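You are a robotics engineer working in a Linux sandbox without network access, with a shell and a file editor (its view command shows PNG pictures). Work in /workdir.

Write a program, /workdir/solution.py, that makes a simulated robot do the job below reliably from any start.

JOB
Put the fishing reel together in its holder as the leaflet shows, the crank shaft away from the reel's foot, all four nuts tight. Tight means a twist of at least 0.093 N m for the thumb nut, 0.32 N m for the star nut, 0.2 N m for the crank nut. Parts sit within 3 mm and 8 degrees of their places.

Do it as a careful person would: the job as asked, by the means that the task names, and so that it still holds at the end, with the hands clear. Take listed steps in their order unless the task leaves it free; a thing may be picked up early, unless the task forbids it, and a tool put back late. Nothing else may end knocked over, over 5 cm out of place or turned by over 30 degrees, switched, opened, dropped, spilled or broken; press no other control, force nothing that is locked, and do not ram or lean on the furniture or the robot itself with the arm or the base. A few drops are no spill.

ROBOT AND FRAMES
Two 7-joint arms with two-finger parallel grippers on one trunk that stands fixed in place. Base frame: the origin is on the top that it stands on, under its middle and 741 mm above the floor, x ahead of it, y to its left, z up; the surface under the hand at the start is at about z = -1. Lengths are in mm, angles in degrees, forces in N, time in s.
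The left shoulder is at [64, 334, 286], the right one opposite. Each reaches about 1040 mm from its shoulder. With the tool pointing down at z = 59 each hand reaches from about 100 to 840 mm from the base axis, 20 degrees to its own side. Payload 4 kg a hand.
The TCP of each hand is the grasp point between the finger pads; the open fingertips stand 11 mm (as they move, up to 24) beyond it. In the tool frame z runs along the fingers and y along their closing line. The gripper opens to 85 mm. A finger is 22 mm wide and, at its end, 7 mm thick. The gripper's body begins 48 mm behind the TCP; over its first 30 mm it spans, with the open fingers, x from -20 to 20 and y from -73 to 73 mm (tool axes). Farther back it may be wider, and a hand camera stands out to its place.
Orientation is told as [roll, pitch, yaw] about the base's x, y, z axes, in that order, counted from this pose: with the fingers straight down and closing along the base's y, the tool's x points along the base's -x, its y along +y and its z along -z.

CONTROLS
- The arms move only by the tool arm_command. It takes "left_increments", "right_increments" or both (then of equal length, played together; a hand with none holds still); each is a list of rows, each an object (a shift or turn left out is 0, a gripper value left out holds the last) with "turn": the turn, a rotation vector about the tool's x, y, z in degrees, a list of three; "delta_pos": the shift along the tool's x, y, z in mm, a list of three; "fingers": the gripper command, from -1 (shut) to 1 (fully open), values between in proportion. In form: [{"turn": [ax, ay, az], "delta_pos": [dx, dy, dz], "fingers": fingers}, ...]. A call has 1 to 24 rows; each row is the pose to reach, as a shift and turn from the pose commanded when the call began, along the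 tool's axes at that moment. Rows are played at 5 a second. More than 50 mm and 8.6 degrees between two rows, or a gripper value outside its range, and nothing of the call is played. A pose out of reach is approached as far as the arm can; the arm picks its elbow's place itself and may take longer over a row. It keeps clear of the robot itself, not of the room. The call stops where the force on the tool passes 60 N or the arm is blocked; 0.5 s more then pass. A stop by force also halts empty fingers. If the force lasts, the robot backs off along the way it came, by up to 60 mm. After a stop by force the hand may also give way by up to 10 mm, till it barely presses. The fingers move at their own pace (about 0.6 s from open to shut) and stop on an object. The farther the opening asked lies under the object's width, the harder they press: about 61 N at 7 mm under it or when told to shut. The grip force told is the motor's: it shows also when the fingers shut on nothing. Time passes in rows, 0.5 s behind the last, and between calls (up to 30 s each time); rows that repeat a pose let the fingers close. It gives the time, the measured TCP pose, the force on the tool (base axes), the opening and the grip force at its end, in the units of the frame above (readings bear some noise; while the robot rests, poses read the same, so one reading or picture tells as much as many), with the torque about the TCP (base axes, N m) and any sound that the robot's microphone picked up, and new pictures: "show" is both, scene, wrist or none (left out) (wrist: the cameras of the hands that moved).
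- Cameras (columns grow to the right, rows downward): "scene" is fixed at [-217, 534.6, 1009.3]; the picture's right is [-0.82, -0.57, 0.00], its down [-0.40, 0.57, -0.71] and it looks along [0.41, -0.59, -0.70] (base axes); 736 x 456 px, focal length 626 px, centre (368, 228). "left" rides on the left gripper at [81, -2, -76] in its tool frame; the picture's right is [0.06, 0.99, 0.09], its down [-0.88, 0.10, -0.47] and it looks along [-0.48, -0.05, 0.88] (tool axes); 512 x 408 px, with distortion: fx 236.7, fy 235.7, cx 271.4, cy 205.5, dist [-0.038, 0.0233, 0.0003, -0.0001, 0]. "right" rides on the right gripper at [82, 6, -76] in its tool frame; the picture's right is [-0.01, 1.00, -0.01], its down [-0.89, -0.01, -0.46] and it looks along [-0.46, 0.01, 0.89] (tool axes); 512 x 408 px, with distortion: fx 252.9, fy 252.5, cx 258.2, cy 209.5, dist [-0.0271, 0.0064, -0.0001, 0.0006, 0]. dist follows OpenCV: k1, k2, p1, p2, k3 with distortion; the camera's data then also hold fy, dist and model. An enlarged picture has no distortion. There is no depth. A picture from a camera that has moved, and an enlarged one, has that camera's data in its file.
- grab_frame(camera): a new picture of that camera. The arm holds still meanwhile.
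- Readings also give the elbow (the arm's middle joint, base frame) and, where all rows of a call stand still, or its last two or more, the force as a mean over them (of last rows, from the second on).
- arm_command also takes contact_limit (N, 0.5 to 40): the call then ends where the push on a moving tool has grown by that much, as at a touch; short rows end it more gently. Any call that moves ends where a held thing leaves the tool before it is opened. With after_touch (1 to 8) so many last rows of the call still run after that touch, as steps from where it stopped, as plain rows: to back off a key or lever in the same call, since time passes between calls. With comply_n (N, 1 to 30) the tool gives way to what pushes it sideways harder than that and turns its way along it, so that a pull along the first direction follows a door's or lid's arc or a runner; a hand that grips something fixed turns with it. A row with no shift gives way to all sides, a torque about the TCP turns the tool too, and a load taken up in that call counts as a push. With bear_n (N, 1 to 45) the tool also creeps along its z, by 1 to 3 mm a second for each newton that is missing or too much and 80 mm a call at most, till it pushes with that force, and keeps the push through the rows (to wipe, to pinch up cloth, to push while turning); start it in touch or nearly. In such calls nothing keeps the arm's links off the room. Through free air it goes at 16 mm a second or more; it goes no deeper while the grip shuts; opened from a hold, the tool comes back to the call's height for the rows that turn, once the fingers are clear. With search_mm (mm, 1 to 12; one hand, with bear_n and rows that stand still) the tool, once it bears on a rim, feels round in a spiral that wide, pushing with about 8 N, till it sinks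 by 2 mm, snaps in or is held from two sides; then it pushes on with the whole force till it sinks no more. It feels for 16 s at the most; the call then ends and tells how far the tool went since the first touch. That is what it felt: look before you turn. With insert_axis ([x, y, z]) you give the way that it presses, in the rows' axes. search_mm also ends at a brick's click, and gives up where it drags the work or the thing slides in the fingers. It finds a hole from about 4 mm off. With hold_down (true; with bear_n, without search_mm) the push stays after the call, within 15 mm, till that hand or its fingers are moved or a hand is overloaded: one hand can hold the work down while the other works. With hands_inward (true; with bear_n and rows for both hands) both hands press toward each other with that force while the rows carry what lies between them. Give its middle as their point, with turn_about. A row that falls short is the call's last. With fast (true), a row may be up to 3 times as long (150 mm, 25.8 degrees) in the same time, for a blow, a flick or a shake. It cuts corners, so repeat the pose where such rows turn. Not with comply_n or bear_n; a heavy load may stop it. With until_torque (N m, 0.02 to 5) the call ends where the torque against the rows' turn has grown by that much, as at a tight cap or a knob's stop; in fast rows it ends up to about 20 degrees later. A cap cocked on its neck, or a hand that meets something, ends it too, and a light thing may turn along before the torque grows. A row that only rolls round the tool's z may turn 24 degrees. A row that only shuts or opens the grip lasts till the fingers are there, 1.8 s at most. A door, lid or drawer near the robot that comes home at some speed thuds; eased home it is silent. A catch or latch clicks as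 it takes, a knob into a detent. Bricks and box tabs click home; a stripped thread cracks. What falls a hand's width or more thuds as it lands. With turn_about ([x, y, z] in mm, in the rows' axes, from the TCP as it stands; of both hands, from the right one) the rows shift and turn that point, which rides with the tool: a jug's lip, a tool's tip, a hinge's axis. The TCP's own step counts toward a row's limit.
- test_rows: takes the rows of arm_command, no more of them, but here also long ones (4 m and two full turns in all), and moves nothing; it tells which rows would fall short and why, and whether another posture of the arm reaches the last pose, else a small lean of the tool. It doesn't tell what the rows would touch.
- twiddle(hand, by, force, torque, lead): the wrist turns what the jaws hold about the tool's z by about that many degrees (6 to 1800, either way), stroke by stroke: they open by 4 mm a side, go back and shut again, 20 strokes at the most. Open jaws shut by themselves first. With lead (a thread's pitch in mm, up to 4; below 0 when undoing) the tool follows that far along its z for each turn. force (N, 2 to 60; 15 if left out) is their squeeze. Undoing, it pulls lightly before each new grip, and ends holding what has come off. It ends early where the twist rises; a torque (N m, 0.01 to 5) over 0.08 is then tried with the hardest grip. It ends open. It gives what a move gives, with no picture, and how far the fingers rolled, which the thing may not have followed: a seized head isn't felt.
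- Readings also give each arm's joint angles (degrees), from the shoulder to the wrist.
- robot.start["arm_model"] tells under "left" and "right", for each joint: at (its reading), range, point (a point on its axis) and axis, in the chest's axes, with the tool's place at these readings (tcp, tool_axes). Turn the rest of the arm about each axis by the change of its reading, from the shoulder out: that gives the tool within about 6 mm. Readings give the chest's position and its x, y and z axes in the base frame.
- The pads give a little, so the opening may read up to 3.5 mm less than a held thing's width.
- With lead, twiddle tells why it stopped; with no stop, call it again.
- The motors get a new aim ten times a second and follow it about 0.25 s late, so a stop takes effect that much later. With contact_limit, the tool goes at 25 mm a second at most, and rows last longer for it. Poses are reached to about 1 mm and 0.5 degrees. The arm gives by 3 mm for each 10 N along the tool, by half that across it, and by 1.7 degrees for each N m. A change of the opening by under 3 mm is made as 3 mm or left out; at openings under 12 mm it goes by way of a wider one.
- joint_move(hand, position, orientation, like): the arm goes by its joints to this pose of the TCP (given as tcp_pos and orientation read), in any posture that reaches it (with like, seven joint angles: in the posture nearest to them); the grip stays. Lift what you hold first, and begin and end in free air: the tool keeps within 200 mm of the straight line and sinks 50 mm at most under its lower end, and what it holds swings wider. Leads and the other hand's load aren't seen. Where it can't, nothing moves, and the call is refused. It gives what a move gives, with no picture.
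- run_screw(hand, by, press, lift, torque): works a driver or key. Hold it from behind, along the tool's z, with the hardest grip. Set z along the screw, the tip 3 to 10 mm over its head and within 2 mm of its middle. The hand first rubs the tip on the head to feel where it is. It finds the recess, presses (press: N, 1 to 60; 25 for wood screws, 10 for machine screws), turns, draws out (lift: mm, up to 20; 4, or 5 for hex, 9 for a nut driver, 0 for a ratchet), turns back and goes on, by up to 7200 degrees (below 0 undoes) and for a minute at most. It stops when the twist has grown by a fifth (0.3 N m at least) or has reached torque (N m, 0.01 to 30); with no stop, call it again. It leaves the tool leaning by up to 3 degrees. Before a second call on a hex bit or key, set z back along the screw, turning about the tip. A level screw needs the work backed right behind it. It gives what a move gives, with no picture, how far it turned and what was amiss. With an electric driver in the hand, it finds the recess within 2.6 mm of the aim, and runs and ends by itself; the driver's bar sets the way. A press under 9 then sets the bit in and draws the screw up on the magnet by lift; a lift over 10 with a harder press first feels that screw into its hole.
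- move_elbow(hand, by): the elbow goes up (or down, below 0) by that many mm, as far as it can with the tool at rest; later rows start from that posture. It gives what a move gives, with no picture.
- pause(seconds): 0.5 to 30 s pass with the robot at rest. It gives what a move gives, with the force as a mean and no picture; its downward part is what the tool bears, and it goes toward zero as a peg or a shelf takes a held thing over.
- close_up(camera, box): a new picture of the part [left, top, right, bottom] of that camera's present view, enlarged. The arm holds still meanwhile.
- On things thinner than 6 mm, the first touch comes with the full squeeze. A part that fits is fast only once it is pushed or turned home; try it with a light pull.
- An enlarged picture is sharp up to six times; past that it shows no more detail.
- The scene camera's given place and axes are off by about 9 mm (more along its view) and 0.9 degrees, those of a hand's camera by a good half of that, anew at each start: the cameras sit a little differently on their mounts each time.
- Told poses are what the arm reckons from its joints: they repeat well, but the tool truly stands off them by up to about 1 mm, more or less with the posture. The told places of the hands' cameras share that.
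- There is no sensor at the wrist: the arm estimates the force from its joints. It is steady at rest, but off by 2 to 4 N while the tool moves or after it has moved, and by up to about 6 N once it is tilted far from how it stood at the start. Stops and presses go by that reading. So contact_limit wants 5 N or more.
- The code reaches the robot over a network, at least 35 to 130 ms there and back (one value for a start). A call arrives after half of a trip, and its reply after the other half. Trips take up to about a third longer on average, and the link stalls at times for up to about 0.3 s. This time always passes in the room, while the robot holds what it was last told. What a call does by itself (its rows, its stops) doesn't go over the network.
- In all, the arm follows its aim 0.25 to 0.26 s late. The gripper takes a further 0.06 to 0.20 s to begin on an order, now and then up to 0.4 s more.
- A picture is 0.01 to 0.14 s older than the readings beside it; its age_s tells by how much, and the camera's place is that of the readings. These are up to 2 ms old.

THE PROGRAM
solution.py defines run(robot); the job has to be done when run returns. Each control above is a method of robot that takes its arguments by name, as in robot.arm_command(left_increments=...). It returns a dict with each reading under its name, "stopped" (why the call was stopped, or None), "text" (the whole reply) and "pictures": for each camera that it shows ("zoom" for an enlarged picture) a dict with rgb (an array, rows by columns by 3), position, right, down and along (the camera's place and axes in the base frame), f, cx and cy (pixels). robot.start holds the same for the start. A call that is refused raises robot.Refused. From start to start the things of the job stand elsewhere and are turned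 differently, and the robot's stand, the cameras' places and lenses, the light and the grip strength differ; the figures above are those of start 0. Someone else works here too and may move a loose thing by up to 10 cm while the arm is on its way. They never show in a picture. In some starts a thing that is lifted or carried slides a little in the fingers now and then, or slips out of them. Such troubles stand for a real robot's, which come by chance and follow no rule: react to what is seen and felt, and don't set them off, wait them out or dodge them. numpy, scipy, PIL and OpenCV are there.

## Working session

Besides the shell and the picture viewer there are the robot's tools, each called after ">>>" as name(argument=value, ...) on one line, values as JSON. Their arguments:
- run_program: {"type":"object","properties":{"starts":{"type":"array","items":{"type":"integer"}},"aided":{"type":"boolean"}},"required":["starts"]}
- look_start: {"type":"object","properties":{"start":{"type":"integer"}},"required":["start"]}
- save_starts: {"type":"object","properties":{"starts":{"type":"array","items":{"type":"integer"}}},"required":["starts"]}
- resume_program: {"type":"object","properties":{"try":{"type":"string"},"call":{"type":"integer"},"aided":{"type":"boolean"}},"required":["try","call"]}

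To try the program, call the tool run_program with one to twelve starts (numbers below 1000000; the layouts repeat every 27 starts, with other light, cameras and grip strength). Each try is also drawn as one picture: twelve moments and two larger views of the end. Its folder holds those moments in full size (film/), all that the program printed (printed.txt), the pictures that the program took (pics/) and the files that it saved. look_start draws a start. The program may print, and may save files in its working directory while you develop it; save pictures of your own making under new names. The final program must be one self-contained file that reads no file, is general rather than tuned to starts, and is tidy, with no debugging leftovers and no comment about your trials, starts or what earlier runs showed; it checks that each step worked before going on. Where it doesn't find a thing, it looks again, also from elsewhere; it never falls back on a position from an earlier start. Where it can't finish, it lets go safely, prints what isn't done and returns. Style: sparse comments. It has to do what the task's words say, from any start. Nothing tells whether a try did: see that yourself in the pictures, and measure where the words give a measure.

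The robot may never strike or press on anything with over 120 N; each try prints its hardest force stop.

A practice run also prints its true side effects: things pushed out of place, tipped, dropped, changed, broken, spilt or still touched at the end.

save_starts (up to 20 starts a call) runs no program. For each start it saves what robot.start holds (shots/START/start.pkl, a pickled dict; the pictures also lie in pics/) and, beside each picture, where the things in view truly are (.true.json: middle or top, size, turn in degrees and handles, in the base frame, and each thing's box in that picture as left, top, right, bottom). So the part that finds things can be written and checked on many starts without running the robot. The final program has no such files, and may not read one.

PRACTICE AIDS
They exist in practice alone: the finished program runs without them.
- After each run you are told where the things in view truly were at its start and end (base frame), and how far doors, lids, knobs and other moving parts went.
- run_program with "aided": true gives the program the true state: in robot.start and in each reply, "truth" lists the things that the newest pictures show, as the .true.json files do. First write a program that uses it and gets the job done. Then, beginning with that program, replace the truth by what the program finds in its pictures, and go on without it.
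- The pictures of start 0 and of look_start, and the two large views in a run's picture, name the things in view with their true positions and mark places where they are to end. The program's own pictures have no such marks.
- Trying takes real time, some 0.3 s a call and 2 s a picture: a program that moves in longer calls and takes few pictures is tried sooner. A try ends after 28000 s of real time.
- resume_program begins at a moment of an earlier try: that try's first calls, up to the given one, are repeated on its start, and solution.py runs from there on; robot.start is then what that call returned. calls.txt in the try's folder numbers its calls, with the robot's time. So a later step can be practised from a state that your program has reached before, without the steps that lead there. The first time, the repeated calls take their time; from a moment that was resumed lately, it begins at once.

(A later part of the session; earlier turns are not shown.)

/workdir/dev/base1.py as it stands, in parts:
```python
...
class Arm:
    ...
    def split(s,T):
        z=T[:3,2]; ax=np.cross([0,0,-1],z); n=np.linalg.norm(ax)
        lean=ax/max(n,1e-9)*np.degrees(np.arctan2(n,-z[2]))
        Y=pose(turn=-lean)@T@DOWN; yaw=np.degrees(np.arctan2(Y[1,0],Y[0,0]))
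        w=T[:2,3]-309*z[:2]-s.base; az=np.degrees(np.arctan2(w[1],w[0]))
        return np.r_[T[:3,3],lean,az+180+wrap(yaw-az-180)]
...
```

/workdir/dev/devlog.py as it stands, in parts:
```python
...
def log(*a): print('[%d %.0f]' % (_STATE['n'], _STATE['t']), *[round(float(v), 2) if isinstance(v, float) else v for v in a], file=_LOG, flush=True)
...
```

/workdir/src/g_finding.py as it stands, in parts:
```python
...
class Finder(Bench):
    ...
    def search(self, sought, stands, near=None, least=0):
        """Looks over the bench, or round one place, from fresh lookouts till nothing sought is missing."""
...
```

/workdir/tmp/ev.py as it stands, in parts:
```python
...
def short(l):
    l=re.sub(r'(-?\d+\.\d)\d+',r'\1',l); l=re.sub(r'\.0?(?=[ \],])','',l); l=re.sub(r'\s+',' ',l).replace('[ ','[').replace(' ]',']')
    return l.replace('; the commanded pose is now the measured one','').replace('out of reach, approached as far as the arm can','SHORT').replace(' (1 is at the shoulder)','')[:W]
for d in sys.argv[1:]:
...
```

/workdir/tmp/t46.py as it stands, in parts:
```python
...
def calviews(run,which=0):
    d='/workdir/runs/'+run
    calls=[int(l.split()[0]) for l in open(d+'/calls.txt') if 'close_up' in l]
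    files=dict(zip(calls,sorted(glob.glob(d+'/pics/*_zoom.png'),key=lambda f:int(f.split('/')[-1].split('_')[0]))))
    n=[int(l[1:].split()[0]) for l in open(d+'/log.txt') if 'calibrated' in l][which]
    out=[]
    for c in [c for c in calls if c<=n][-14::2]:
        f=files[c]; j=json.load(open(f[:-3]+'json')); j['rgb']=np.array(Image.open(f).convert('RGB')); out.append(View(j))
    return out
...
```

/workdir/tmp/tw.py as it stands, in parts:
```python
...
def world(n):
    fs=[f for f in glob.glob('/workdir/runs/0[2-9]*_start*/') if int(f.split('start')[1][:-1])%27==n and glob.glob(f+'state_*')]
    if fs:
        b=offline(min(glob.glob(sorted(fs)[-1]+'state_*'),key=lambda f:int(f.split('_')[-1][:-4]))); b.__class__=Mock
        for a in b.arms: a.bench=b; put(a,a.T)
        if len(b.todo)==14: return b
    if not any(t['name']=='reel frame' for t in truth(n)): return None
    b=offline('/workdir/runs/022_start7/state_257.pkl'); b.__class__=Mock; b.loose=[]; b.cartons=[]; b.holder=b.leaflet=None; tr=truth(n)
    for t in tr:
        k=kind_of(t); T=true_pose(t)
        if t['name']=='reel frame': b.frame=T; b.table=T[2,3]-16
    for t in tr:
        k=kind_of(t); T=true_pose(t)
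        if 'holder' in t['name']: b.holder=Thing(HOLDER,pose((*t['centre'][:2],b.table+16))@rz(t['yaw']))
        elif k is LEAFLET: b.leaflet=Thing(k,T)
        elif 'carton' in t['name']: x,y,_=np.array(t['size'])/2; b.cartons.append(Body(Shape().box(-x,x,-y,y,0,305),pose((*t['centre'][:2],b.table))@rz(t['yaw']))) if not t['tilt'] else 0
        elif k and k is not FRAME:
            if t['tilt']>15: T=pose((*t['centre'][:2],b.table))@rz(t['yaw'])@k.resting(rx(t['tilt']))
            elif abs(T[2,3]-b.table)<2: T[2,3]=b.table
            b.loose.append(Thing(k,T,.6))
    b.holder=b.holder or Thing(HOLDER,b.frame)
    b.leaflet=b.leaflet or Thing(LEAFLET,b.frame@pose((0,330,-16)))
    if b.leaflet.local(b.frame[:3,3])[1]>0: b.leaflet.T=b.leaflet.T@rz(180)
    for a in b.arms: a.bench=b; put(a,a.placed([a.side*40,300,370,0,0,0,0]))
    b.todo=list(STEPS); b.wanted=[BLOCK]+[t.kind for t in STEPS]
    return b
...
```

>>> run_program(starts=[7,34,15,25,6,8,10,13], aided=true)

```text
start 7: the program ran to its end; ended at 2343 s after 1631 calls; force stops 0; side effects: none; picture: runs/025_start7/film.png
truly, at the start (base frame, mm): spacer pillar middle [378.0, -235.0, 11.0], turned 15.0 degrees; spacer pillar middle [358.0, -369.0, 11.0], turned -135.0 degrees; spacer pillar middle [79.0, -251.0, 11.0], turned -161.0 degrees; line spool middle [125.0, -192.0, 26.0], turned 63.0 degrees; bridge plate middle [149.0, -30.0, 23.0], turned 27.0 degrees; small gear middle [147.0, -321.0, -3.0], turned -114.0 degrees; large gear middle [264.0, 21.0, -5.0], turned -162.0 degrees; drag collar middle [259.0, -441.0, 0.0], turned 20.0 degrees; gear cover middle [198.0, -515.0, 4.0], turned -50.0 degrees; double crank middle [433.0, -513.0, 6.0], turned -39.0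 degrees; thumb nut middle [247.0, -396.0, -2.0], turned -148.0 degrees; thumb nut middle [198.0, -413.0, -2.0], turned -76.0 degrees; star nut middle [429.0, -256.0, -3.0], turned 165.0 degrees; spool block middle [364.0, -85.0, 4.0], turned -137.0 degrees; fishing line carton middle [526.0, -764.0, 141.0], turned -176.0 degrees; leaflet middle [589.0, -225.0, 123.0], turned -96.0 degrees
truly, at the end (base frame, mm): spacer pillar middle [378.0, -235.0, 11.0], turned 15.0 degrees; spacer pillar middle [358.0, -369.0, 11.0], turned -135.0 degrees; spacer pillar middle [79.0, -251.0, 11.0], turned -161.0 degrees; line spool middle [80.0, -162.0, 26.0], turned 18.0 degrees; bridge plate middle [149.0, -30.0, 23.0], turned 27.0 degrees; small gear middle [220.0, -123.0, -3.0], turned -25.0 degrees; large gear middle [264.0, 21.0, -5.0], turned -162.0 degrees; drag collar middle [160.0, -122.0, 0.0], turned 46.0 degrees; gear cover middle [342.0, -443.0, 4.0], turned -88.0 degrees; double crank middle [80.0, -463.0, 6.0], turned -120.0 degrees; thumb nut middle [247.0, -396.0, -2.0], turned -148.0 degrees; thumb nut middle [340.0, 38.0, -2.0], turned -70.0 degrees; star nut middle [429.0, -256.0, -3.0], turned 165.0 degrees; crank nut middle [261.0, -63.0, -1.0], turned 179.0 degrees; spool block middle [364.0, -85.0, 4.0], turned -137.0 degrees; float carton middle [605.0, 201.0, 41.0], turned -117.0 degrees

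start 34: the program ran to its end; ended at 2363 s after 1570 calls; force stops 0; side effects: none; picture: runs/025_start34/film.png
truly, at the start (base frame, mm): spacer pillar middle [378.0, -235.0, 11.0], turned 15.0 degrees; spacer pillar middle [358.0, -369.0, 11.0], turned -135.0 degrees; spacer pillar middle [79.0, -251.0, 11.0], turned -161.0 degrees; line spool middle [125.0, -192.0, 26.0], turned 63.0 degrees; bridge plate middle [149.0, -30.0, 23.0], turned 27.0 degrees; small gear middle [147.0, -321.0, -3.0], turned -114.0 degrees; large gear middle [264.0, 21.0, -5.0], turned -162.0 degrees; drag collar middle [259.0, -441.0, 0.0], turned 20.0 degrees; gear cover middle [198.0, -515.0, 4.0], turned -50.0 degrees; double crank middle [433.0, -513.0, 6.0], turned -39.0 degrees; thumb nut middle [247.0, -396.0, -2.0], turned -148.0 degrees; thumb nut middle [198.0, -413.0, -2.0], turned -76.0 degrees; star nut middle [429.0, -256.0, -3.0], turned 165.0 degrees; fishing line carton middle [526.0, -764.0, 141.0], turned -174.0 degrees; leaflet middle [589.0, -225.0, 123.0], turned -96.0 degrees; spool block middle [364.0, -85.0, 4.0], turned -137.0 degrees
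truly, at the end (base frame, mm): spacer pillar middle [378.0, -235.0, 11.0], turned 15.0 degrees; spacer pillar middle [358.0, -369.0, 11.0], turned -135.0 degrees; spacer pillar middle [79.0, -251.0, 11.0], turned -161.0 degrees; line spool middle [125.0, -192.0, 26.0], turned 63.0 degrees; bridge plate middle [149.0, -30.0, 23.0], turned 27.0 degrees; small gear middle [218.0, -121.0, -3.0], turned 100.0 degrees; large gear middle [299.0, 38.0, -5.0], turned 102.0 degrees; drag collar middle [259.0, -61.0, 0.0], turned 37.0 degrees; gear cover middle [59.0, -461.0, 4.0], turned -30.0 degrees; double crank middle [199.0, -480.0, 6.0], turned -90.0 degrees; thumb nut middle [247.0, -396.0, -2.0], turned -148.0 degrees; thumb nut middle [399.0, -161.0, -2.0], turned -69.0 degrees; star nut middle [429.0, -256.0, -3.0], turned 165.0 degrees; crank nut middle [159.0, -121.0, -1.0], turned 69.0 degrees; reel frame middle [244.0, -262.0, 55.0], turned -95.0 degrees; spool block middle [364.0, -85.0, 4.0], turned -137.0 degrees
Letting go: the left arm was held up on its way.

start 15: the program ran to its end; ended at 2392 s after 1737 calls; force stops 0; side effects: none; picture: runs/025_start15/film.png
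truly, at the start (base frame, mm): spacer pillar middle [460.0, -320.0, 32.0], turned 12.0 degrees; spacer pillar middle [159.0, -152.0, 18.0], turned -91.0 degrees; spacer pillar middle [191.0, -269.0, 18.0], turned -129.0 degrees; line spool middle [497.0, -60.0, 33.0], turned 23.0 degrees; bridge plate middle [267.0, -7.0, 30.0], turned -111.0 degrees; small gear middle [248.0, -463.0, 4.0], turned -43.0 degrees; large gear middle [85.0, -20.0, 2.0], turned 142.0 degrees; drag collar middle [312.0, -202.0, 7.0], turned 45.0 degrees; double crank middle [374.0, -683.0, 13.0], turned 108.0 degrees; thumb nut middle [458.0, -319.0, 5.0], turned 138.0 degrees; thumb nut middle [470.0, -230.0, 5.0], turned 82.0 degrees; star nut middle [208.0, -220.0, 4.0], turned -73.0 degrees; crank nut middle [441.0, -251.0, 6.0], turned 13.0 degrees; fishing line carton middle [614.0, -793.0, 38.0], turned -114.0 degrees; leaflet middle [613.0, -333.0, 130.0], turned -94.0 degrees; spool block middle [383.0, -97.0, 11.0], turned -90.0 degrees
truly, at the end (base frame, mm):

start 25: the program ran to its end; ended at 2518 s after 2111 calls; force stops 0; side effects: none; picture: runs/025_start25/film.png
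truly, at the start (base frame, mm): spacer pillar middle [280.0, -202.0, 15.0], turned 164.0 degrees; spacer pillar middle [487.0, -72.0, 15.0], turned -46.0 degrees; spacer pillar middle [365.0, 100.0, 27.0], turned -90.0 degrees; line spool middle [178.0, 40.0, 30.0], turned 173.0 degrees; bridge plate middle [97.0, -144.0, 27.0], turned -132.0 degrees; small gear middle [366.0, 98.0, 1.0], turned -38.0 degrees; large gear middle [398.0, 46.0, -1.0], turned -71.0 degrees; drag collar middle [459.0, -168.0, 4.0], turned 19.0 degrees; gear cover middle [479.0, -367.0, 8.0], turned 133.0 degrees; double crank middle [562.0, -109.0, 10.0], turned 135.0 degrees; thumb nut middle [379.0, -300.0, 2.0], turned 167.0 degrees; thumb nut middle [306.0, -226.0, 2.0], turned -62.0 degrees; star nut middle [316.0, 147.0, 1.0], turned -128.0 degrees; crank nut middle [565.0, -311.0, 3.0], turned 174.0 degrees; leaflet middle [520.0, 157.0, 127.0], turned -50.0 degrees; reel frame middle [322.0, -96.0, 59.0], turned -49.0 degrees
truly, at the end (base frame, mm): spacer pillar middle [280.0, -202.0, 15.0], turned 164.0 degrees; spacer pillar middle [487.0, -72.0, 15.0], turned -46.0 degrees; spacer pillar middle [-18.0, 159.0, 1.0], turned 105.0 degrees; line spool middle [179.0, 1.0, 30.0], turned -18.0 degrees; bridge plate middle [97.0, -144.0, 27.0], turned -132.0 degrees; small gear middle [420.0, -239.0, 1.0], turned -85.0 degrees; large gear middle [440.0, -20.0, -1.0], turned -62.0 degrees; drag collar middle [484.0, -177.0, 4.0], turned -133.0 degrees; gear cover middle [502.0, -315.0, 8.0], turned 113.0 degrees; double crank middle [562.0, -109.0, 10.0], turned 135.0 degrees; thumb nut middle [379.0, -300.0, 2.0], turned 167.0 degrees; thumb nut middle [306.0, -226.0, 2.0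], turned -62.0 degrees; star nut middle [316.0, 147.0, 1.0], turned -128.0 degrees; crank nut middle [195.0, -211.0, 5.0], turned -120.0 degrees; spool block middle [211.0, 142.0, 8.0], turned -50.0 degrees; float carton middle [269.0, 444.0, 45.0], turned -48.0 degrees

start 6: the program ran to its end; ended at 2372 s after 1665 calls; force stops 0; side effects: none; picture: runs/025_start6/film.png
truly, at the start (base frame, mm): spacer pillar middle [211.0, -49.0, 16.0], turned 142.0 degrees; spacer pillar middle [181.0, -224.0, 16.0], turned 132.0 degrees; spacer pillar middle [482.0, 120.0, 16.0], turned -33.0 degrees; line spool middle [486.0, -358.0, 31.0], turned 178.0 degrees; bridge plate middle [311.0, 122.0, 28.0], turned -144.0 degrees; small gear middle [342.0, -540.0, 2.0], turned -84.0 degrees; large gear middle [430.0, -564.0, 0.0], turned 96.0 degrees; drag collar middle [263.0, -13.0, 5.0], turned 169.0 degrees; gear cover middle [179.0, -558.0, 9.0], turned -16.0 degrees; double crank middle [198.0, -359.0, 11.0], turned -101.0 degrees; thumb nut middle [342.0, -112.0, 3.0], turned 69.0 degrees; thumb nut middle [360.0, -371.0, 3.0], turned -51.0 degrees; star nut middle [410.0, -361.0, 2.0], turned 51.0 degrees; crank nut middle [520.0, -221.0, 4.0], turned 74.0 degrees; spool block middle [376.0, 8.0, 9.0], turned -123.0 degrees; reel frame middle [355.0, -215.0, 60.0], turned -91.0 degrees
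truly, at the end (base frame, mm): spacer pillar middle [211.0, -49.0, 16.0], turned 142.0 degrees; spacer pillar middle [181.0, -224.0, 16.0], turned 132.0 degrees; spacer pillar middle [482.0, 120.0, 16.0], turned -33.0 degrees; line spool middle [192.0, -136.0, 31.0], turned 93.0 degrees; bridge plate middle [511.0, -34.0, 28.0], turned 150.0 degrees; small gear middle [342.0, -540.0, 2.0], turned -84.0 degrees; large gear middle [430.0, -564.0, 0.0], turned 96.0 degrees; drag collar middle [492.0, -155.0, 5.0], turned -81.0 degrees; gear cover middle [231.0, 85.0, 9.0], turned 165.0 degrees; double crank middle [198.0, -359.0, 11.0], turned -101.0 degrees; thumb nut middle [342.0, -112.0, 3.0], turned 69.0 degrees; thumb nut middle [360.0, -371.0, 3.0], turned -51.0 degrees; star nut middle [511.0, -315.0, 2.0], turned -30.0 degrees; crank nut middle [496.0, -261.0, 4.0], turned 170.0 degrees; spool block middle [376.0, 8.0, 9.0], turned -123.0 degrees; reel frame middle [356.0, -215.0, 60.0], turned -91.0 degrees
Trying anew: the star nut has moved.

start 8: the program ran to its end; ended at 2605 s after 1867 calls; force stops 0; side effects: none; picture: runs/025_start8/film.png
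truly, at the start (base frame, mm): spacer pillar middle [598.0, 98.0, 14.0], turned -134.0 degrees; spacer pillar middle [451.0, 42.0, 14.0], turned 176.0 degrees; spacer pillar middle [707.0, 407.0, 14.0], turned -19.0 degrees; line spool middle [568.0, 180.0, 29.0], turned 73.0 degrees; bridge plate middle [579.0, 456.0, 26.0], turned -46.0 degrees; small gear middle [540.0, 316.0, 0.0], turned -133.0 degrees; large gear middle [379.0, 350.0, -1.0], turned 25.0 degrees; drag collar middle [276.0, 95.0, 4.0], turned -94.0 degrees; gear cover middle [282.0, -36.0, 8.0], turned 17.0 degrees; double crank middle [429.0, -127.0, 10.0], turned 150.0 degrees; thumb nut middle [464.0, -42.0, 1.0], turned -122.0 degrees; thumb nut middle [268.0, 248.0, 1.0], turned 53.0 degrees; star nut middle [433.0, -3.0, 0.0], turned -162.0 degrees; crank nut middle [324.0, 71.0, 3.0], turned -112.0 degrees; reel frame middle [434.0, 188.0, 58.0], turned -129.0 degrees; spool block middle [653.0, 292.0, 7.0], turned -108.0 degrees
truly, at the end (base frame, mm): spacer pillar middle [598.0, 98.0, 14.0], turned -134.0 degrees; spacer pillar middle [451.0, 42.0, 14.0], turned 176.0 degrees; spacer pillar middle [661.0, 395.0, 0.0], turned -25.0 degrees; line spool middle [568.0, 180.0, 29.0], turned 73.0 degrees; bridge plate middle [490.0, 431.0, 26.0], turned -150.0 degrees; small gear middle [531.0, 311.0, 0.0], turned -155.0 degrees; large gear middle [379.0, 350.0, -1.0], turned 25.0 degrees; drag collar middle [531.0, 72.0, 4.0], turned -41.0 degrees; gear cover middle [626.0, 473.0, 8.0], turned 153.0 degrees; double crank middle [231.0, -50.0, 10.0], turned 0.0 degrees; thumb nut middle [464.0, -42.0, 1.0], turned -122.0 degrees; thumb nut middle [268.0, 248.0, 1.0], turned 53.0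 degrees; star nut middle [145.0, 144.0, 0.0], turned -124.0 degrees; crank nut middle [331.0, 51.0, 3.0], turned -42.0 degrees; reel frame middle [434.0, 189.0, 58.0], turned -129.0 degrees; fishing line carton middle [396.0, -382.0, 34.0], turned -122.0 degrees
Trying anew: the fingers missed the drag collar.

start 10: the program ran to its end; ended at 2335 s after 1785 calls; force stops 0; side effects: none; picture: runs/025_start10/film.png
truly, at the start (base frame, mm): spacer pillar middle [371.0, -341.0, 35.0], turned -148.0 degrees; spacer pillar middle [483.0, -93.0, 19.0], turned -35.0 degrees; spacer pillar middle [549.0, -351.0, 19.0], turned 73.0 degrees; line spool middle [195.0, -146.0, 34.0], turned 86.0 degrees; bridge plate middle [210.0, 22.0, 31.0], turned 16.0 degrees; small gear middle [399.0, -541.0, 5.0], turned 145.0 degrees; large gear middle [532.0, -311.0, 4.0], turned -73.0 degrees; drag collar middle [352.0, -655.0, 9.0], turned -36.0 degrees; gear cover middle [480.0, -400.0, 13.0], turned 178.0 degrees; double crank middle [540.0, -514.0, 15.0], turned -91.0 degrees; thumb nut middle [352.0, -131.0, 6.0], turned 133.0 degrees; thumb nut middle [250.0, -197.0, 6.0], turned 105.0 degrees; star nut middle [307.0, -420.0, 5.0], turned -121.0 degrees; crank nut middle [518.0, -190.0, 8.0], turned 164.0 degrees; spool block middle [413.0, -67.0, 12.0], turned -77.0 degrees; leaflet middle [706.0, -170.0, 132.0], turned -90.0 degrees
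truly, at the end (base frame, mm):

start 13: the program ran to its end; ended at 2599 s after 2159 calls; force stops 0; side effects: none; picture: runs/025_start13/film.png
truly, at the start (base frame, mm): spacer pillar middle [470.0, 285.0, 14.0], turned 53.0 degrees; spacer pillar middle [414.0, 278.0, 14.0], turned -83.0 degrees; spacer pillar middle [392.0, -127.0, 30.0], turned -40.0 degrees; line spool middle [492.0, -162.0, 29.0], turned 160.0 degrees; bridge plate middle [326.0, 236.0, 26.0], turned 6.0 degrees; small gear middle [514.0, 258.0, 0.0], turned 167.0 degrees; large gear middle [223.0, -72.0, -1.0], turned 29.0 degrees; drag collar middle [117.0, 2.0, 4.0], turned -138.0 degrees; gear cover middle [193.0, -147.0, 8.0], turned -69.0 degrees; double crank middle [375.0, -412.0, 10.0], turned 103.0 degrees; thumb nut middle [361.0, -181.0, 1.0], turned 17.0 degrees; thumb nut middle [263.0, 125.0, 1.0], turned -35.0 degrees; star nut middle [377.0, -266.0, 0.0], turned 93.0 degrees; leaflet middle [678.0, -25.0, 127.0], turned -90.0 degrees; reel frame middle [365.0, -58.0, 58.0], turned -89.0 degrees; fishing line carton middle [690.0, -515.0, 34.0], turned -68.0 degrees
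truly, at the end (base frame, mm): spacer pillar middle [470.0, 285.0, 14.0], turned 53.0 degrees; spacer pillar middle [414.0, 278.0, 14.0], turned -83.0 degrees; spacer pillar middle [392.0, -127.0, 30.0], turned -40.0 degrees; line spool middle [302.0, -375.0, 27.0], turned -19.0 degrees; bridge plate middle [361.0, 120.0, 26.0], turned -151.0 degrees; small gear middle [66.0, 205.0, 0.0], turned 95.0 degrees; large gear middle [223.0, -72.0, -1.0], turned 29.0 degrees; drag collar middle [400.0, -218.0, 4.0], turned 166.0 degrees; gear cover middle [219.0, -261.0, 8.0], turned -150.0 degrees; double crank middle [375.0, -412.0, 10.0], turned 103.0 degrees; thumb nut middle [500.0, -59.0, 1.0], turned 42.0 degrees; thumb nut middle [263.0, 125.0, 1.0], turned -35.0 degrees; star nut middle [138.0, 143.0, 0.0], turned -146.0 degrees; crank nut middle [200.0, 21.0, 3.0], turned 16.0 degrees; spool block middle [475.0, 173.0, 7.0], turned -48.0 degrees; reel frame middle [365.0, -59.0, 58.0], turned -89.0 degrees
Trying anew: the gear cover has moved.
```

```bash
cd /workdir
cat > tmp/dr.py <<'EOF'
"""dr.py runs... : results of the drop experiment, by kind"""
import sys,re,ast
import numpy as np
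R={}
for d in sys.argv[1:]:
    tilt=None; relays=0; tr=0
    for l in open(d+'/log.txt'):
        n=l[1:].split()[0] if l.startswith('[') else 0
        if 'DROPPED' in l:
            c=ast.literal_eval(l[l.index('[',3):l.rindex('[')].strip()); spot=np.array(l[l.rindex('[')+1:l.rindex(']')].split(),float)
            c=min(c,key=lambda c:np.linalg.norm(c[0]-spot)) if c else None
            tilt='%s/%dmm'%(c[1],np.linalg.norm(c[0]-spot)) if c else '?'; relays=tr=0
        elif 'relay' in l: relays+=1
        elif '  TROUBLE' in l: tr+=1
        elif 'RESULT' in l:
            m=re.search(r'RESULT (\w+) ([a-z ]+) (\d) (.*)',l)
            if tilt or m[1]!='ok':
                t=re.search(r'tilt (\d+)',m[4])
                R.setdefault(m[2],[]).append('%s@%s %s r%d%s %s'%(d.split('start')[1],n,tilt,relays,' T%d'%tr if tr else '',m[4].split()[0]+'s>'+(t[1] if t else '?') if m[1]=='ok' else 'FAIL '+m[4][-28:]))
            tilt=None if m[1]=='ok' or 'found' in l or 'cannot' in l else 'slip'
for k,v in R.items(): print(k.upper(),' | '.join(v))
EOF
python3 tmp/dr.py runs/025_start*
```

```text
LARGE GEAR 10@244 None r0 FAIL t arm was held up on its way | 10@274 slip r0 FAIL e large gear did not come up | 10@307 slip r0 24s>0 | 15@861 slip r11 86s>0 | 15@953 180/61mm r1 80s>180 | 15@1038 0/36mm r1 78s>0 | 25@1009 0/21mm r1 86s>0 | 25@1085 0/56mm r1 76s>0 | 34@1088 0/55mm r1 90s>0 | 34@1126 0/17mm r0 23s>0
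CRANK 10@375 0/81mm r1 FAIL the crank did not come up | 10@435 slip r2 68s>0 | 10@437 None r2 FAIL t arm was held up on its way | 15@467 0/81mm r0 29s>0 | 15@536 91/94mm r1 73s>0 | 34@1570 None r11 FAIL crank could not be picked up | 7@1013 None r14 FAIL crank could not be picked up | 8@1345 0/16mm r0 30s>0 | 8@1858 91/84mm r3 509s>0
SPOOL 10@476 slip r2 33s>0 | 10@623 90/88mm r3 178s>0 | 10@756 90/40mm r3 163s>0 | 13@972 90/121mm r1 91s>0 | 13@1020 90/115mm r1 FAIL t arm was held up on its way | 25@1641 slip r0 26s>0 | 25@1899 90/211mm r2 154s>1 | 25@2082 142/88mm r2 215s>0 | 6@515 142/79mm r4 FAIL t arm was held up on its way | 6@636 slip r5 105s>0 | 7@682 None r4 FAIL no free way for the left arm | 7@729 slip r4 25s>0 | 7@729 None r4 FAIL no free way for the left arm | 7@773 slip r4 26s>0
BRIDGE PLATE 10@847 0/81mm r0 28s>0 | 10@889 0/52mm r0 38s>0 | 13@281 0/44mm r0 48s>0 | 13@366 0/41mm r1 102s>0 | 6@301 0/48mm r0 24s>0 | 6@341 0/48mm r0 22s>0 | 8@1131 0/79mm r0 22s>0 | 8@1173 0/36mm r0 30s>0
CRANK NUT 10@915 None r0 FAIL t arm was held up on its way | 10@1056 slip r3 152s>0 | 10@1058 None r3 FAIL t arm was held up on its way | 10@1243 slip r12 FAIL k nut could not be picked up | 13@1097 slip r2 102s>0 | 13@1156 0/107mm r0 46s>0 | 13@1212 179/71mm r0 49s>180 | 15@1507 0/104mm r4 220s>0 | 15@1507 None r4 FAIL no free way for the left arm | 15@1531 slip r4 21s>0 | 25@1378 90/80mm r10 FAIL k nut could not be picked up | 34@759 slip r13 T1 86s>0 | 34@887 53/20mm r7 131s>0 | 34@979 0/49mm r1 86s>0 | 6@1402 90/128mm r4 139s>0 | 6@1443 0/41mm r0 24s>0 | 6@1445 None r0 FAIL t arm was held up on its way | 7@457 None r3 FAIL no free way for the left arm | 7@481 slip r3 21s>0 | 7@481 None r3 FAIL no free way for the left arm | 7@505 slip r3 21s>0 | 8@1248 178/95mm r0 22s>180 |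 8@1282 0/58mm r0 22s>0
STAR NUT 10@1294 slip r13 77s>0 | 10@1336 0/30mm r0 22s>0 | 10@1379 0/32mm r1 FAIL t arm was held up on its way | 13@570 0/31mm r0 32s>0 | 13@617 0/9mm r0 37s>1 | 13@618 None r0 FAIL t arm was held up on its way | 15@800 180/119mm r10 FAIL r nut could not be picked up | 6@749 0/11mm r0 T1 47s>0 | 6@996 47/123mm r10 FAIL r nut could not be picked up | 8@279 0/16mm r0 22s>0 | 8@444 180/72mm r6 FAIL t arm was held up on its way
DRAG COLLAR 10@1411 slip r1 23s>0 | 10@1518 0/701mm r1 117s>0 | 10@1580 0/201mm r1 57s>0 | 13@685 slip r1 69s>0 | 13@794 110/124mm r1 104s>0 | 13@843 0/90mm r0 36s>0 | 15@1207 0/186mm r10 FAIL ollar could not be picked up | 25@1505 slip r1 24s>0 | 25@1544 0/82mm r0 28s>0 | 25@1596 0/159mm r0 41s>0 | 25@1600 None r0 FAIL t arm was held up on its way | 34@430 None r2 T1 FAIL no free way for the left arm | 34@454 slip r2 T1 20s>0 | 34@454 None r2 T1 FAIL no free way for the left arm | 34@478 slip r2 T1 20s>0 | 6@1023 slip r10 37s>0 | 6@1026 None r10 FAIL t arm was held up on its way | 6@1106 slip r11 100s>0 | 6@1242 0/213mm r1 125s>0 | 7@581 None r4 FAIL no free way for the left arm | 7@603 slip r4 14s>0 | 7@628 None r4 FAIL t arm was held up on its way | 7@658 slip r4 14s>0 | 8@827 slip r0 43s>0 | 8@953 0/183mm r7 T1 353s>0 | 8@1048 110/124mm r1 106s>0
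THUMB NUT 13@444 0/100mm r0 46s>0 | 13@497 180/53mm r0 46s>180 | 15@1678 90/99mm r1 66s>0 | 34@1268 0/97mm r1 81s>180 | 34@1360 180/32mm r1 86s>180 | 7@1425 slip r30 90s>2 | 7@1530 90/44mm r1 113s>1 | 7@1622 180/61mm r1 86s>180
GEAR COVER 13@1363 0/50mm r1 T1 141s>0 | 13@1419 0/46mm r0 37s>0 | 15@1221 slip r10 17s>0 | 15@1282 0/36mm r1 57s>0 | 15@1318 0/21mm r0 21s>0 | 25@1393 slip r10 17s>0 | 25@1432 0/36mm r0 24s>0 | 25@1475 0/45mm r1 FAIL t arm was held up on its way | 34@705 None r12 T1 FAIL cover could not be picked up | 6@1534 slip r1 66s>0 | 6@1593 0/19mm r1 57s>0 | 6@1654 0/26mm r1 60s>0 | 7@1071 slip r17 FAIL e gear cover did not come up | 7@1125 slip r19 FAIL t arm was held up on its way | 7@1355 slip r29 FAIL t arm was held up on its way | 8@711 0/15mm r0 22s>0 | 8@751 0/19mm r0 26s>0 | 8@754 None r0 FAIL t arm was held up on its way
SMALL GEAR 13@2159 90/175mm r10 FAIL  gear could not be picked up | 15@365 0/19mm r0 22s>0 | 15@405 0/26mm r0 22s>0 | 25@798 180/42mm r1 104s>180 | 25@907 90/55mm r2 70s>0 | 34@275 None r1 FAIL no free way for the left arm | 34@299 slip r1 22s>0 | 34@315 None r1 FAIL t arm was held up on its way | 34@353 slip r1 T1 22s>180 | 7@276 None r1 FAIL t arm was held up on its way | 7@351 slip r2 99s>0 | 7@355 None r2 FAIL no free way for the left arm | 7@379 slip r2 22s>0 | 8@481 slip r6 34s>0 | 8@554 90/37mm r1 68s>180 | 8@640 90/103mm r1 68s>180
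```

```bash
cd /workdir && for s in 6 7 8 10 13 15 25 34; do echo -n "$s: drops $(grep -c 'left the tool' runs/025_start$s/log.txt) picks $(grep -c ' gripped ' runs/025_start$s/log.txt); "; done; echo; cat > tmp/lg.py <<'EOF'
"""lg.py run a b [regex]: log lines of calls a..b, short"""
import sys,re,os
d,a,b=sys.argv[1],int(sys.argv[2]),int(sys.argv[3]); pat=sys.argv[4] if len(sys.argv)>4 else 'plan|TROUBLE|DROPPED|RESULT|set down| over|  > (?!.*TOUCH)'
W=int(os.environ.get('W',150)); n=0
for l in open('/workdir/runs/'+d+'/log.txt'):
    if l.startswith('[') and a<=int(l[1:].split()[0])<=b and re.search(pat,l):
        l=re.sub(r'(-?\d+\.\d\d)\d+',r'\1',l); l=re.sub(r'(-?[1-9]\d+)\.\d*',r'\1',l); l=re.sub(r'\.0?(?=[ \],])','',l); l=re.sub(r'\s+',' ',l).replace('[ ','[').replace(' ]',']')
        print(l.replace('out of reach, approached as far as the arm can','SHORT').replace(' (1 is at the shoulder)','').replace('; the commanded pose is now the measured one','')[:W]); n+=1
        if n>=int(os.environ.get('N',30)): print('...'); break
EOF
N=6 python3 tmp/lg.py 025_start34 1361 1570 'plan|hover'; N=8 python3 tmp/lg.py 025_start34 479 705 'plan|hover|TROUBLE'; echo; python3 tmp/lg.py 025_start34 200 290;  python3 tmp/lg.py 025_start7 200 356
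```

```text
6: drops 3 picks 35; 7: drops 4 picks 46; 8: drops 2 picks 31; 10: drops 7 picks 32; 13: drops 2 picks 28; 15: drops 0 picks 39; 25: drops 2 picks 25; 34: drops 0 picks 44; 
[1369 2043] plan right crank [433 -513 5.9] slant 0.17 spin 0 tilt -12 later 0 open 32 cost 27 relay 
[1389 2080] hover 0.6 [-0.6 1.37 0.49 0.1 0.25 -0.07] 
[1406 2107] plan right crank [199 -480 6.08] slant 0 spin 0 tilt -22 later 0 open 32 cost 27 relay 
[1409 2112] hover 0.59 [-0.17 0.52 -0.03 0.18 0.14 -0.02] 
[1426 2137] plan right crank [198 -481 6.08] slant 0 spin 0 tilt -22 later 0 open 32 cost 28 relay 
[1429 2142] hover 0.58 [0.27 1.12 0.07 0.22 0.05 -0.03] 
...
[487 734] plan right gear cover [198 -514 3.97] slant 0.2 spin 180 tilt -33 later 0 open 34 cost 23 relay 
[508 772] hover 0.69 [-0.08 -0.04 0.26 0.01 0.23 0.18] 
[525 800] plan right gear cover [58 -460 4.13] slant 0 spin 210 tilt -33 later 0 open 34 cost 23 relay 
[528 804] hover 0.69 [0.35 0.23 -0.02 0.16 -0.18 -0.5] 
[545 829] plan right gear cover [58 -461 4.13] slant 0 spin 240 tilt -33 later 0 open 34 cost 23 relay 
[548 833] hover 0.68 [0.43 0.57 0.04 0.12 -0.16 -0.12] 
[565 858] plan right gear cover [58 -460 4.13] slant 0 spin 270 tilt -33 later 0 open 34 cost 23 relay 
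[568 862] hover 0.67 [0.59 0.48 0.01 0.14 -0.16 0.38] 
...

[217 268] plan left small gear [148 -320 -3.32] slant 0.02 spin 189 tilt -23 later 0 open 27 cost 30 relay 
[233 303] over 0.5 [-0.11 -0.09 -0.08 -0.08 0.09 0.27] z 0.02 | true [-0.4 -0.1 0.4] yaw -10 tilt 0 
[258 348] set down [-0.64 0.47 -0.26 -0.11 0.14 -0.06] [218 -120 -9.37] 0 
[260 351] plan left small gear [219 -121 -3.37] slant 0 spin 345 tilt 0 later 0 open 27 cost 0.44 
[268 365] over 0.67 [-0.13 -0.04 -0.28 0.01 0.04 -0.02] z 0.03 | true [-0 -0.6 0.3] yaw -10 tilt 0 
[275 373] RESULT ok small gear 0 105 s | true [-0.7 0.1 0.2] yaw -10 tilt 0 
[275 373] RESULT TROUBLE small gear 0 no free way for the left arm 
[283 396] set down [-0.05 -0.37 -0.09 0.15 -0.02 -0.27] [218 -120 -9.37] 0 
[285 399] plan left small gear [218 -121 -3.37] slant 0 spin 135 tilt 0 later 0 open 27 cost 0.49 
[242 257] plan left small gear [148 -321 -3.55] slant 0.01 spin 188 tilt -22 later 0 open 27 cost 31 relay 
[263 300] over 0.53 [0.06 0.11 0.07 0.14 0.08 -0.15] z 0.01 | true [-0.2 0.2 0.5] yaw -10 tilt 0 
[276 320] > heard: thud | stopped (left hand): the held thing left the tool 
[276 320] RESULT TROUBLE small gear 0 the left arm was held up on its way 
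[291 331] plan right small gear [89 188 -3.51] slant 0.01 spin 165 tilt -12 later 0 open 27 cost 5.24 relay 
[307 364] over 0.64 [-0.12 0.06 -0.06 -0.01 -0.1 0] z 0.19 | true [-0.1 0.3 0.4] yaw -10 tilt 0 
[321 384] set down [0.03 0.62 0.31 -0.01 -0.13 0.07] [219 -122 -9.56] 0 
[323 387] plan left small gear [218 -121 -3.56] slant 0 spin 105 tilt 0 later 0 open 27 cost 0.89 
[344 423] over 0.65 [0.07 0.01 -0.18 -0.01 -0.02 -0.02] z -0.24 | true [-0 0.4 0.8] yaw -10 tilt 0 
[351 430] RESULT ok small gear 1 99 s | true [0.4 0.8 0.2] yaw -10 tilt 0 
[355 435] RESULT TROUBLE small gear 1 no free way for the left arm 
```

```bash
cd /workdir && export W=140; echo cranknut; N=14 python3 tmp/lg.py 025_start25 1130 1378;  echo cranknut; N=10 python3 tmp/lg.py 025_start10 1058 1243; echo star; N=14 python3 tmp/lg.py 025_start15 560 800;  echo star; N=12 python3 tmp/lg.py 025_start6 750 996; echo collar; N=10 python3 tmp/lg.py 025_start15 1070 1207 'plan|hover|TROUBLE|DROP'; echo gear; N=12 python3 tmp/lg.py 025_start13 1450 2159 'plan|hover|TROUBLE|DROP'
```

```text
cranknut
[1130 1231] > heard: thud 
[1132 1231] DROPPED crank nut [([184, -337, 5], 90)] [199 -259 -5.5] 
[1149 1242] plan left crank nut [185 -336 3.63] slant 90 spin 106 tilt 78 later -90 open 34 cost 24 relay 
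[1170 1284] over 0.53 [-0.4 0.04 0.64 0.84 -0.13 -0.73] z 9.63 | true [-0.3 0.4 0.7] yaw -0 tilt 90 
[1184 1304] set down [0.06 0.05 0.3 -0.03 -0.09 0.09] [191 -194 3.63] -90 
[1186 1308] plan right crank nut [200 -199 3.63] slant 90 spin 106 tilt 57 later 0 open 34 cost 10 relay 
[1210 1344] plan left crank nut [188 -207 2.65] slant 89 spin 73 tilt -89 later 89 open 34 cost 21 relay 
[1231 1375] plan right crank nut [194 -210 3.85] slant 89 spin 106 tilt 56 later 0 open 34 cost 10 relay 
[1252 1404] plan left crank nut [188 -207 2.86] slant 89 spin 73 tilt -89 later 89 open 34 cost 21 relay 
[1273 1434] plan right crank nut [194 -211 3.82] slant 89 spin 106 tilt 56 later 0 open 34 cost 10 relay 
[1294 1463] plan left crank nut [188 -207 3.01] slant 88 spin 73 tilt -88 later 88 open 34 cost 21 relay 
[1315 1493] plan right crank nut [194 -211 3.74] slant 88 spin 106 tilt 55 later 0 open 34 cost 10 relay 
[1336 1521] plan left crank nut [188 -207 2.62] slant 88 spin 73 tilt -88 later 88 open 34 cost 21 relay 
[1357 1551] plan right crank nut [194 -211 3.42] slant 88 spin 106 tilt 55 later 0 open 34 cost 10 relay 
...
cranknut
[1058 1401] > stopped (right hand): the held thing left the tool 
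[1058 1401] RESULT TROUBLE crank nut 1 the right arm was held up on its way 
[1106 1445] plan right crank nut [563 -114 8.37] slant 179 spin 30 tilt -135 later 90 open 34 cost 20 relay 
[1123 1477] plan right crank nut [562 -117 14] slant 161 spin 40 tilt 161 later -161 open 34 cost 23 relay 
[1129 1499] plan right crank nut [565 -120 13] slant 161 spin 43 tilt -128 later 90 open 34 cost 16 relay 
[1134 1504] plan right crank nut [564 -119 12] slant 161 spin 57 tilt 161 later -161 open 34 cost 23 relay 
[1137 1523] plan right crank nut [565 -120 11] slant 161 spin 49 tilt -128 later 90 open 34 cost 17 relay 
[1142 1529] plan right crank nut [563 -116 10] slant 161 spin -17 tilt 161 later -161 open 34 cost 23 relay 
[1148 1558] plan left crank nut [563 -117 9] slant 161 spin 169 tilt 128 later -90 open 34 cost 19 relay 
[1175 1603] plan right crank nut [551 -126 17] slant 136 spin -1.7 tilt 136 later -90 open 34 cost 17 relay 
...
star
[566 678] over 0.59 [-0.16 0.3 -0.71 0.24 -0.02 0.03] z 0.13 | true [-0.3 -0.8 0.5] yaw 0 tilt 0 
[573 685] RESULT ok star nut 0 41 s | true [0 -0.1 -0] yaw 0 tilt 0 
[582 700] > heard: thud 
[584 700] DROPPED star nut [([249, -631, 4], 180)] [237 -512 -2.66] 
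[604 719] plan right star nut [248 -631 4.49] slant 179 spin 0 tilt 158 later 179 open 56 cost 35 relay 
[614 743] over 0.56 [-0.27 0.05 -0.44 -0 0.58 -0.08] z 12 | true [0.2 0.4 0.6] yaw -0 tilt 180 
[627 762] set down [-0.14 0.59 -0.47 -0.27 0.28 0.07] [117 -532 9.34] 179 
[629 765] plan right star nut [116 -532 3.34] slant 179 spin 0 tilt 158 later 179 open 56 cost 35 relay 
[635 776] over 0.55 [-0.37 0.41 -0.73 0.59 0.32 0.06] z 12 | true [0.1 -0.2 0.6] yaw 0 tilt 178 
[646 793] set down [0.34 0.22 -0 -0.06 -0.03 0.09] [117 -532 9.34] 179 
[648 796] plan right star nut [117 -532 3.34] slant 179 spin 0 tilt 158 later 179 open 56 cost 35 relay 
[654 808] over 0.54 [-0.25 0.36 -0.4 0.39 0.26 0.1] z 12 | true [0.4 0.5 0.4] yaw 0 tilt 180 
[665 823] set down [0.23 -0.08 -0.3 0.09 -0.2 0.13] [117 -532 9.34] 179 
[667 827] plan right star nut [117 -532 3.34] slant 179 spin 0 tilt 158 later 179 open 56 cost 35 relay 
...
star
[757 955] > heard: thud 
[759 955] DROPPED star nut [([494, -440, 118], 47)] [490 -455 -4.17] 
[773 966] plan right star nut [507 -373 2.88] slant 179 spin 0 tilt -179 later 179 open 56 cost 26 relay 
[784 1006] over 0.61 [-0.07 0.07 -0.16 0.05 0.07 -0.06] z 11 | true [-14 -66 116] yaw -10 tilt 47 
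[797 1026] set down [-0.22 1.02 0.1 -0.25 0.08 0.13] [510 -315 7.84] 179 
[799 1030] plan right star nut [511 -315 1.84] slant 179 spin 60 tilt -179 later 179 open 56 cost 26 relay 
[807 1062] over 0.61 [0.33 -0.24 -0.06 0.24 0.52 -0.28] z 11 | true [-0.3 0.5 0.3] yaw 0 tilt 180 
[818 1078] set down [0.75 0.08 0.29 0.04 0.21 0.01] [510 -315 7.83] 179 
[820 1082] plan right star nut [510 -314 1.83] slant 179 spin 60 tilt -179 later 179 open 56 cost 26 relay 
[826 1111] over 0.62 [0.03 -0.13 0.07 0.04 0.12 -0.04] z 12 | true [0.1 0.5 -0] yaw 0 tilt 180 
[839 1132] set down [-0.16 0.74 -0.23 -0.08 0.07 -0.07] [510 -315 7.83] 179 
[841 1135] plan right star nut [511 -314 1.83] slant 179 spin 120 tilt -179 later 179 open 56 cost 26 relay 
...
collar
[1076 1421] DROPPED drag collar [([234, -714, 7], 0)] [277 -532 -2.66] 
[1100 1448] plan right drag collar [234 -714 7.05] slant 109 spin 79 tilt 76 later -30 open 40 cost 14 relay 
[1112 1470] hover 0.31 [-3.6 -20 1.65 142 1.08 25] 
[1114 1470] plan right drag collar [230 -717 8.68] slant 109 spin 93 tilt -109 later 109 open 29 cost 28 relay 
[1117 1484] hover 0.45 [1.7 4.5 4.82 -38 -23 -20] 
[1118 1484] plan right drag collar [237 -717 9.08] slant 142 spin 132 tilt -142 later 109 open 40 cost 26 relay 
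[1123 1507] hover 0.49 [-3.09 2.86 -3.41 5.51 15 13] 
[1123 1507] plan right drag collar [230 -713 5.67] slant 142 spin 105 tilt -142 later 109 open 40 cost 27 relay 
[1126 1527] hover 0.44 [2.93 -0.73 -0.92 -3.96 15 11] 
[1126 1527] plan right drag collar [230 -714 4.75] slant 142 spin 79 tilt -142 later 109 open 40 cost 27 relay 
...
gear
[1455 1970] DROPPED small gear [([66, 205, 0], 90)] [240 220 -6.17] 
[1489 1986] plan left small gear [406 203 17] slant 94 spin 84 tilt 58 later 0 open 27 cost 12 relay 
[1499 2003] hover 0.43 [0.27 -8.02 -0.59 -68 10 -80] 
[1502 2003] plan left small gear [407 204 17] slant 93 spin -22 tilt 48 later 0 open 27 cost 11 relay 
[1509 2014] hover 0.38 [23 -33 1.06 -29 0.96 89] 
[1511 2014] plan left small gear [431 178 19] slant 87 spin -3.92 tilt 54 later 0 open 27 cost 11 relay 
[1518 2025] hover 0 [13 11 0.79 14 4.26 -10] 
[1564 2050] plan right small gear [428 16 9] slant 89 spin 263 tilt -96 later 89 open 27 cost 33 relay 
[1582 2084] hover 0.2 [11 -1.42 -0.02 18 18 -79] 
[1916 2298] plan right small gear [503 102 15] slant 90 spin 111 tilt 80 later -90 open 27 cost 26 relay 
[1926 2325] hover 0.25 [-4.87 -12 0.05 -45 5.1 80] 
[2050 2405] plan left small gear [499 98 15] slant 90 spin 32 tilt -47 later 0 open 27 cost 13 relay 
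...
```

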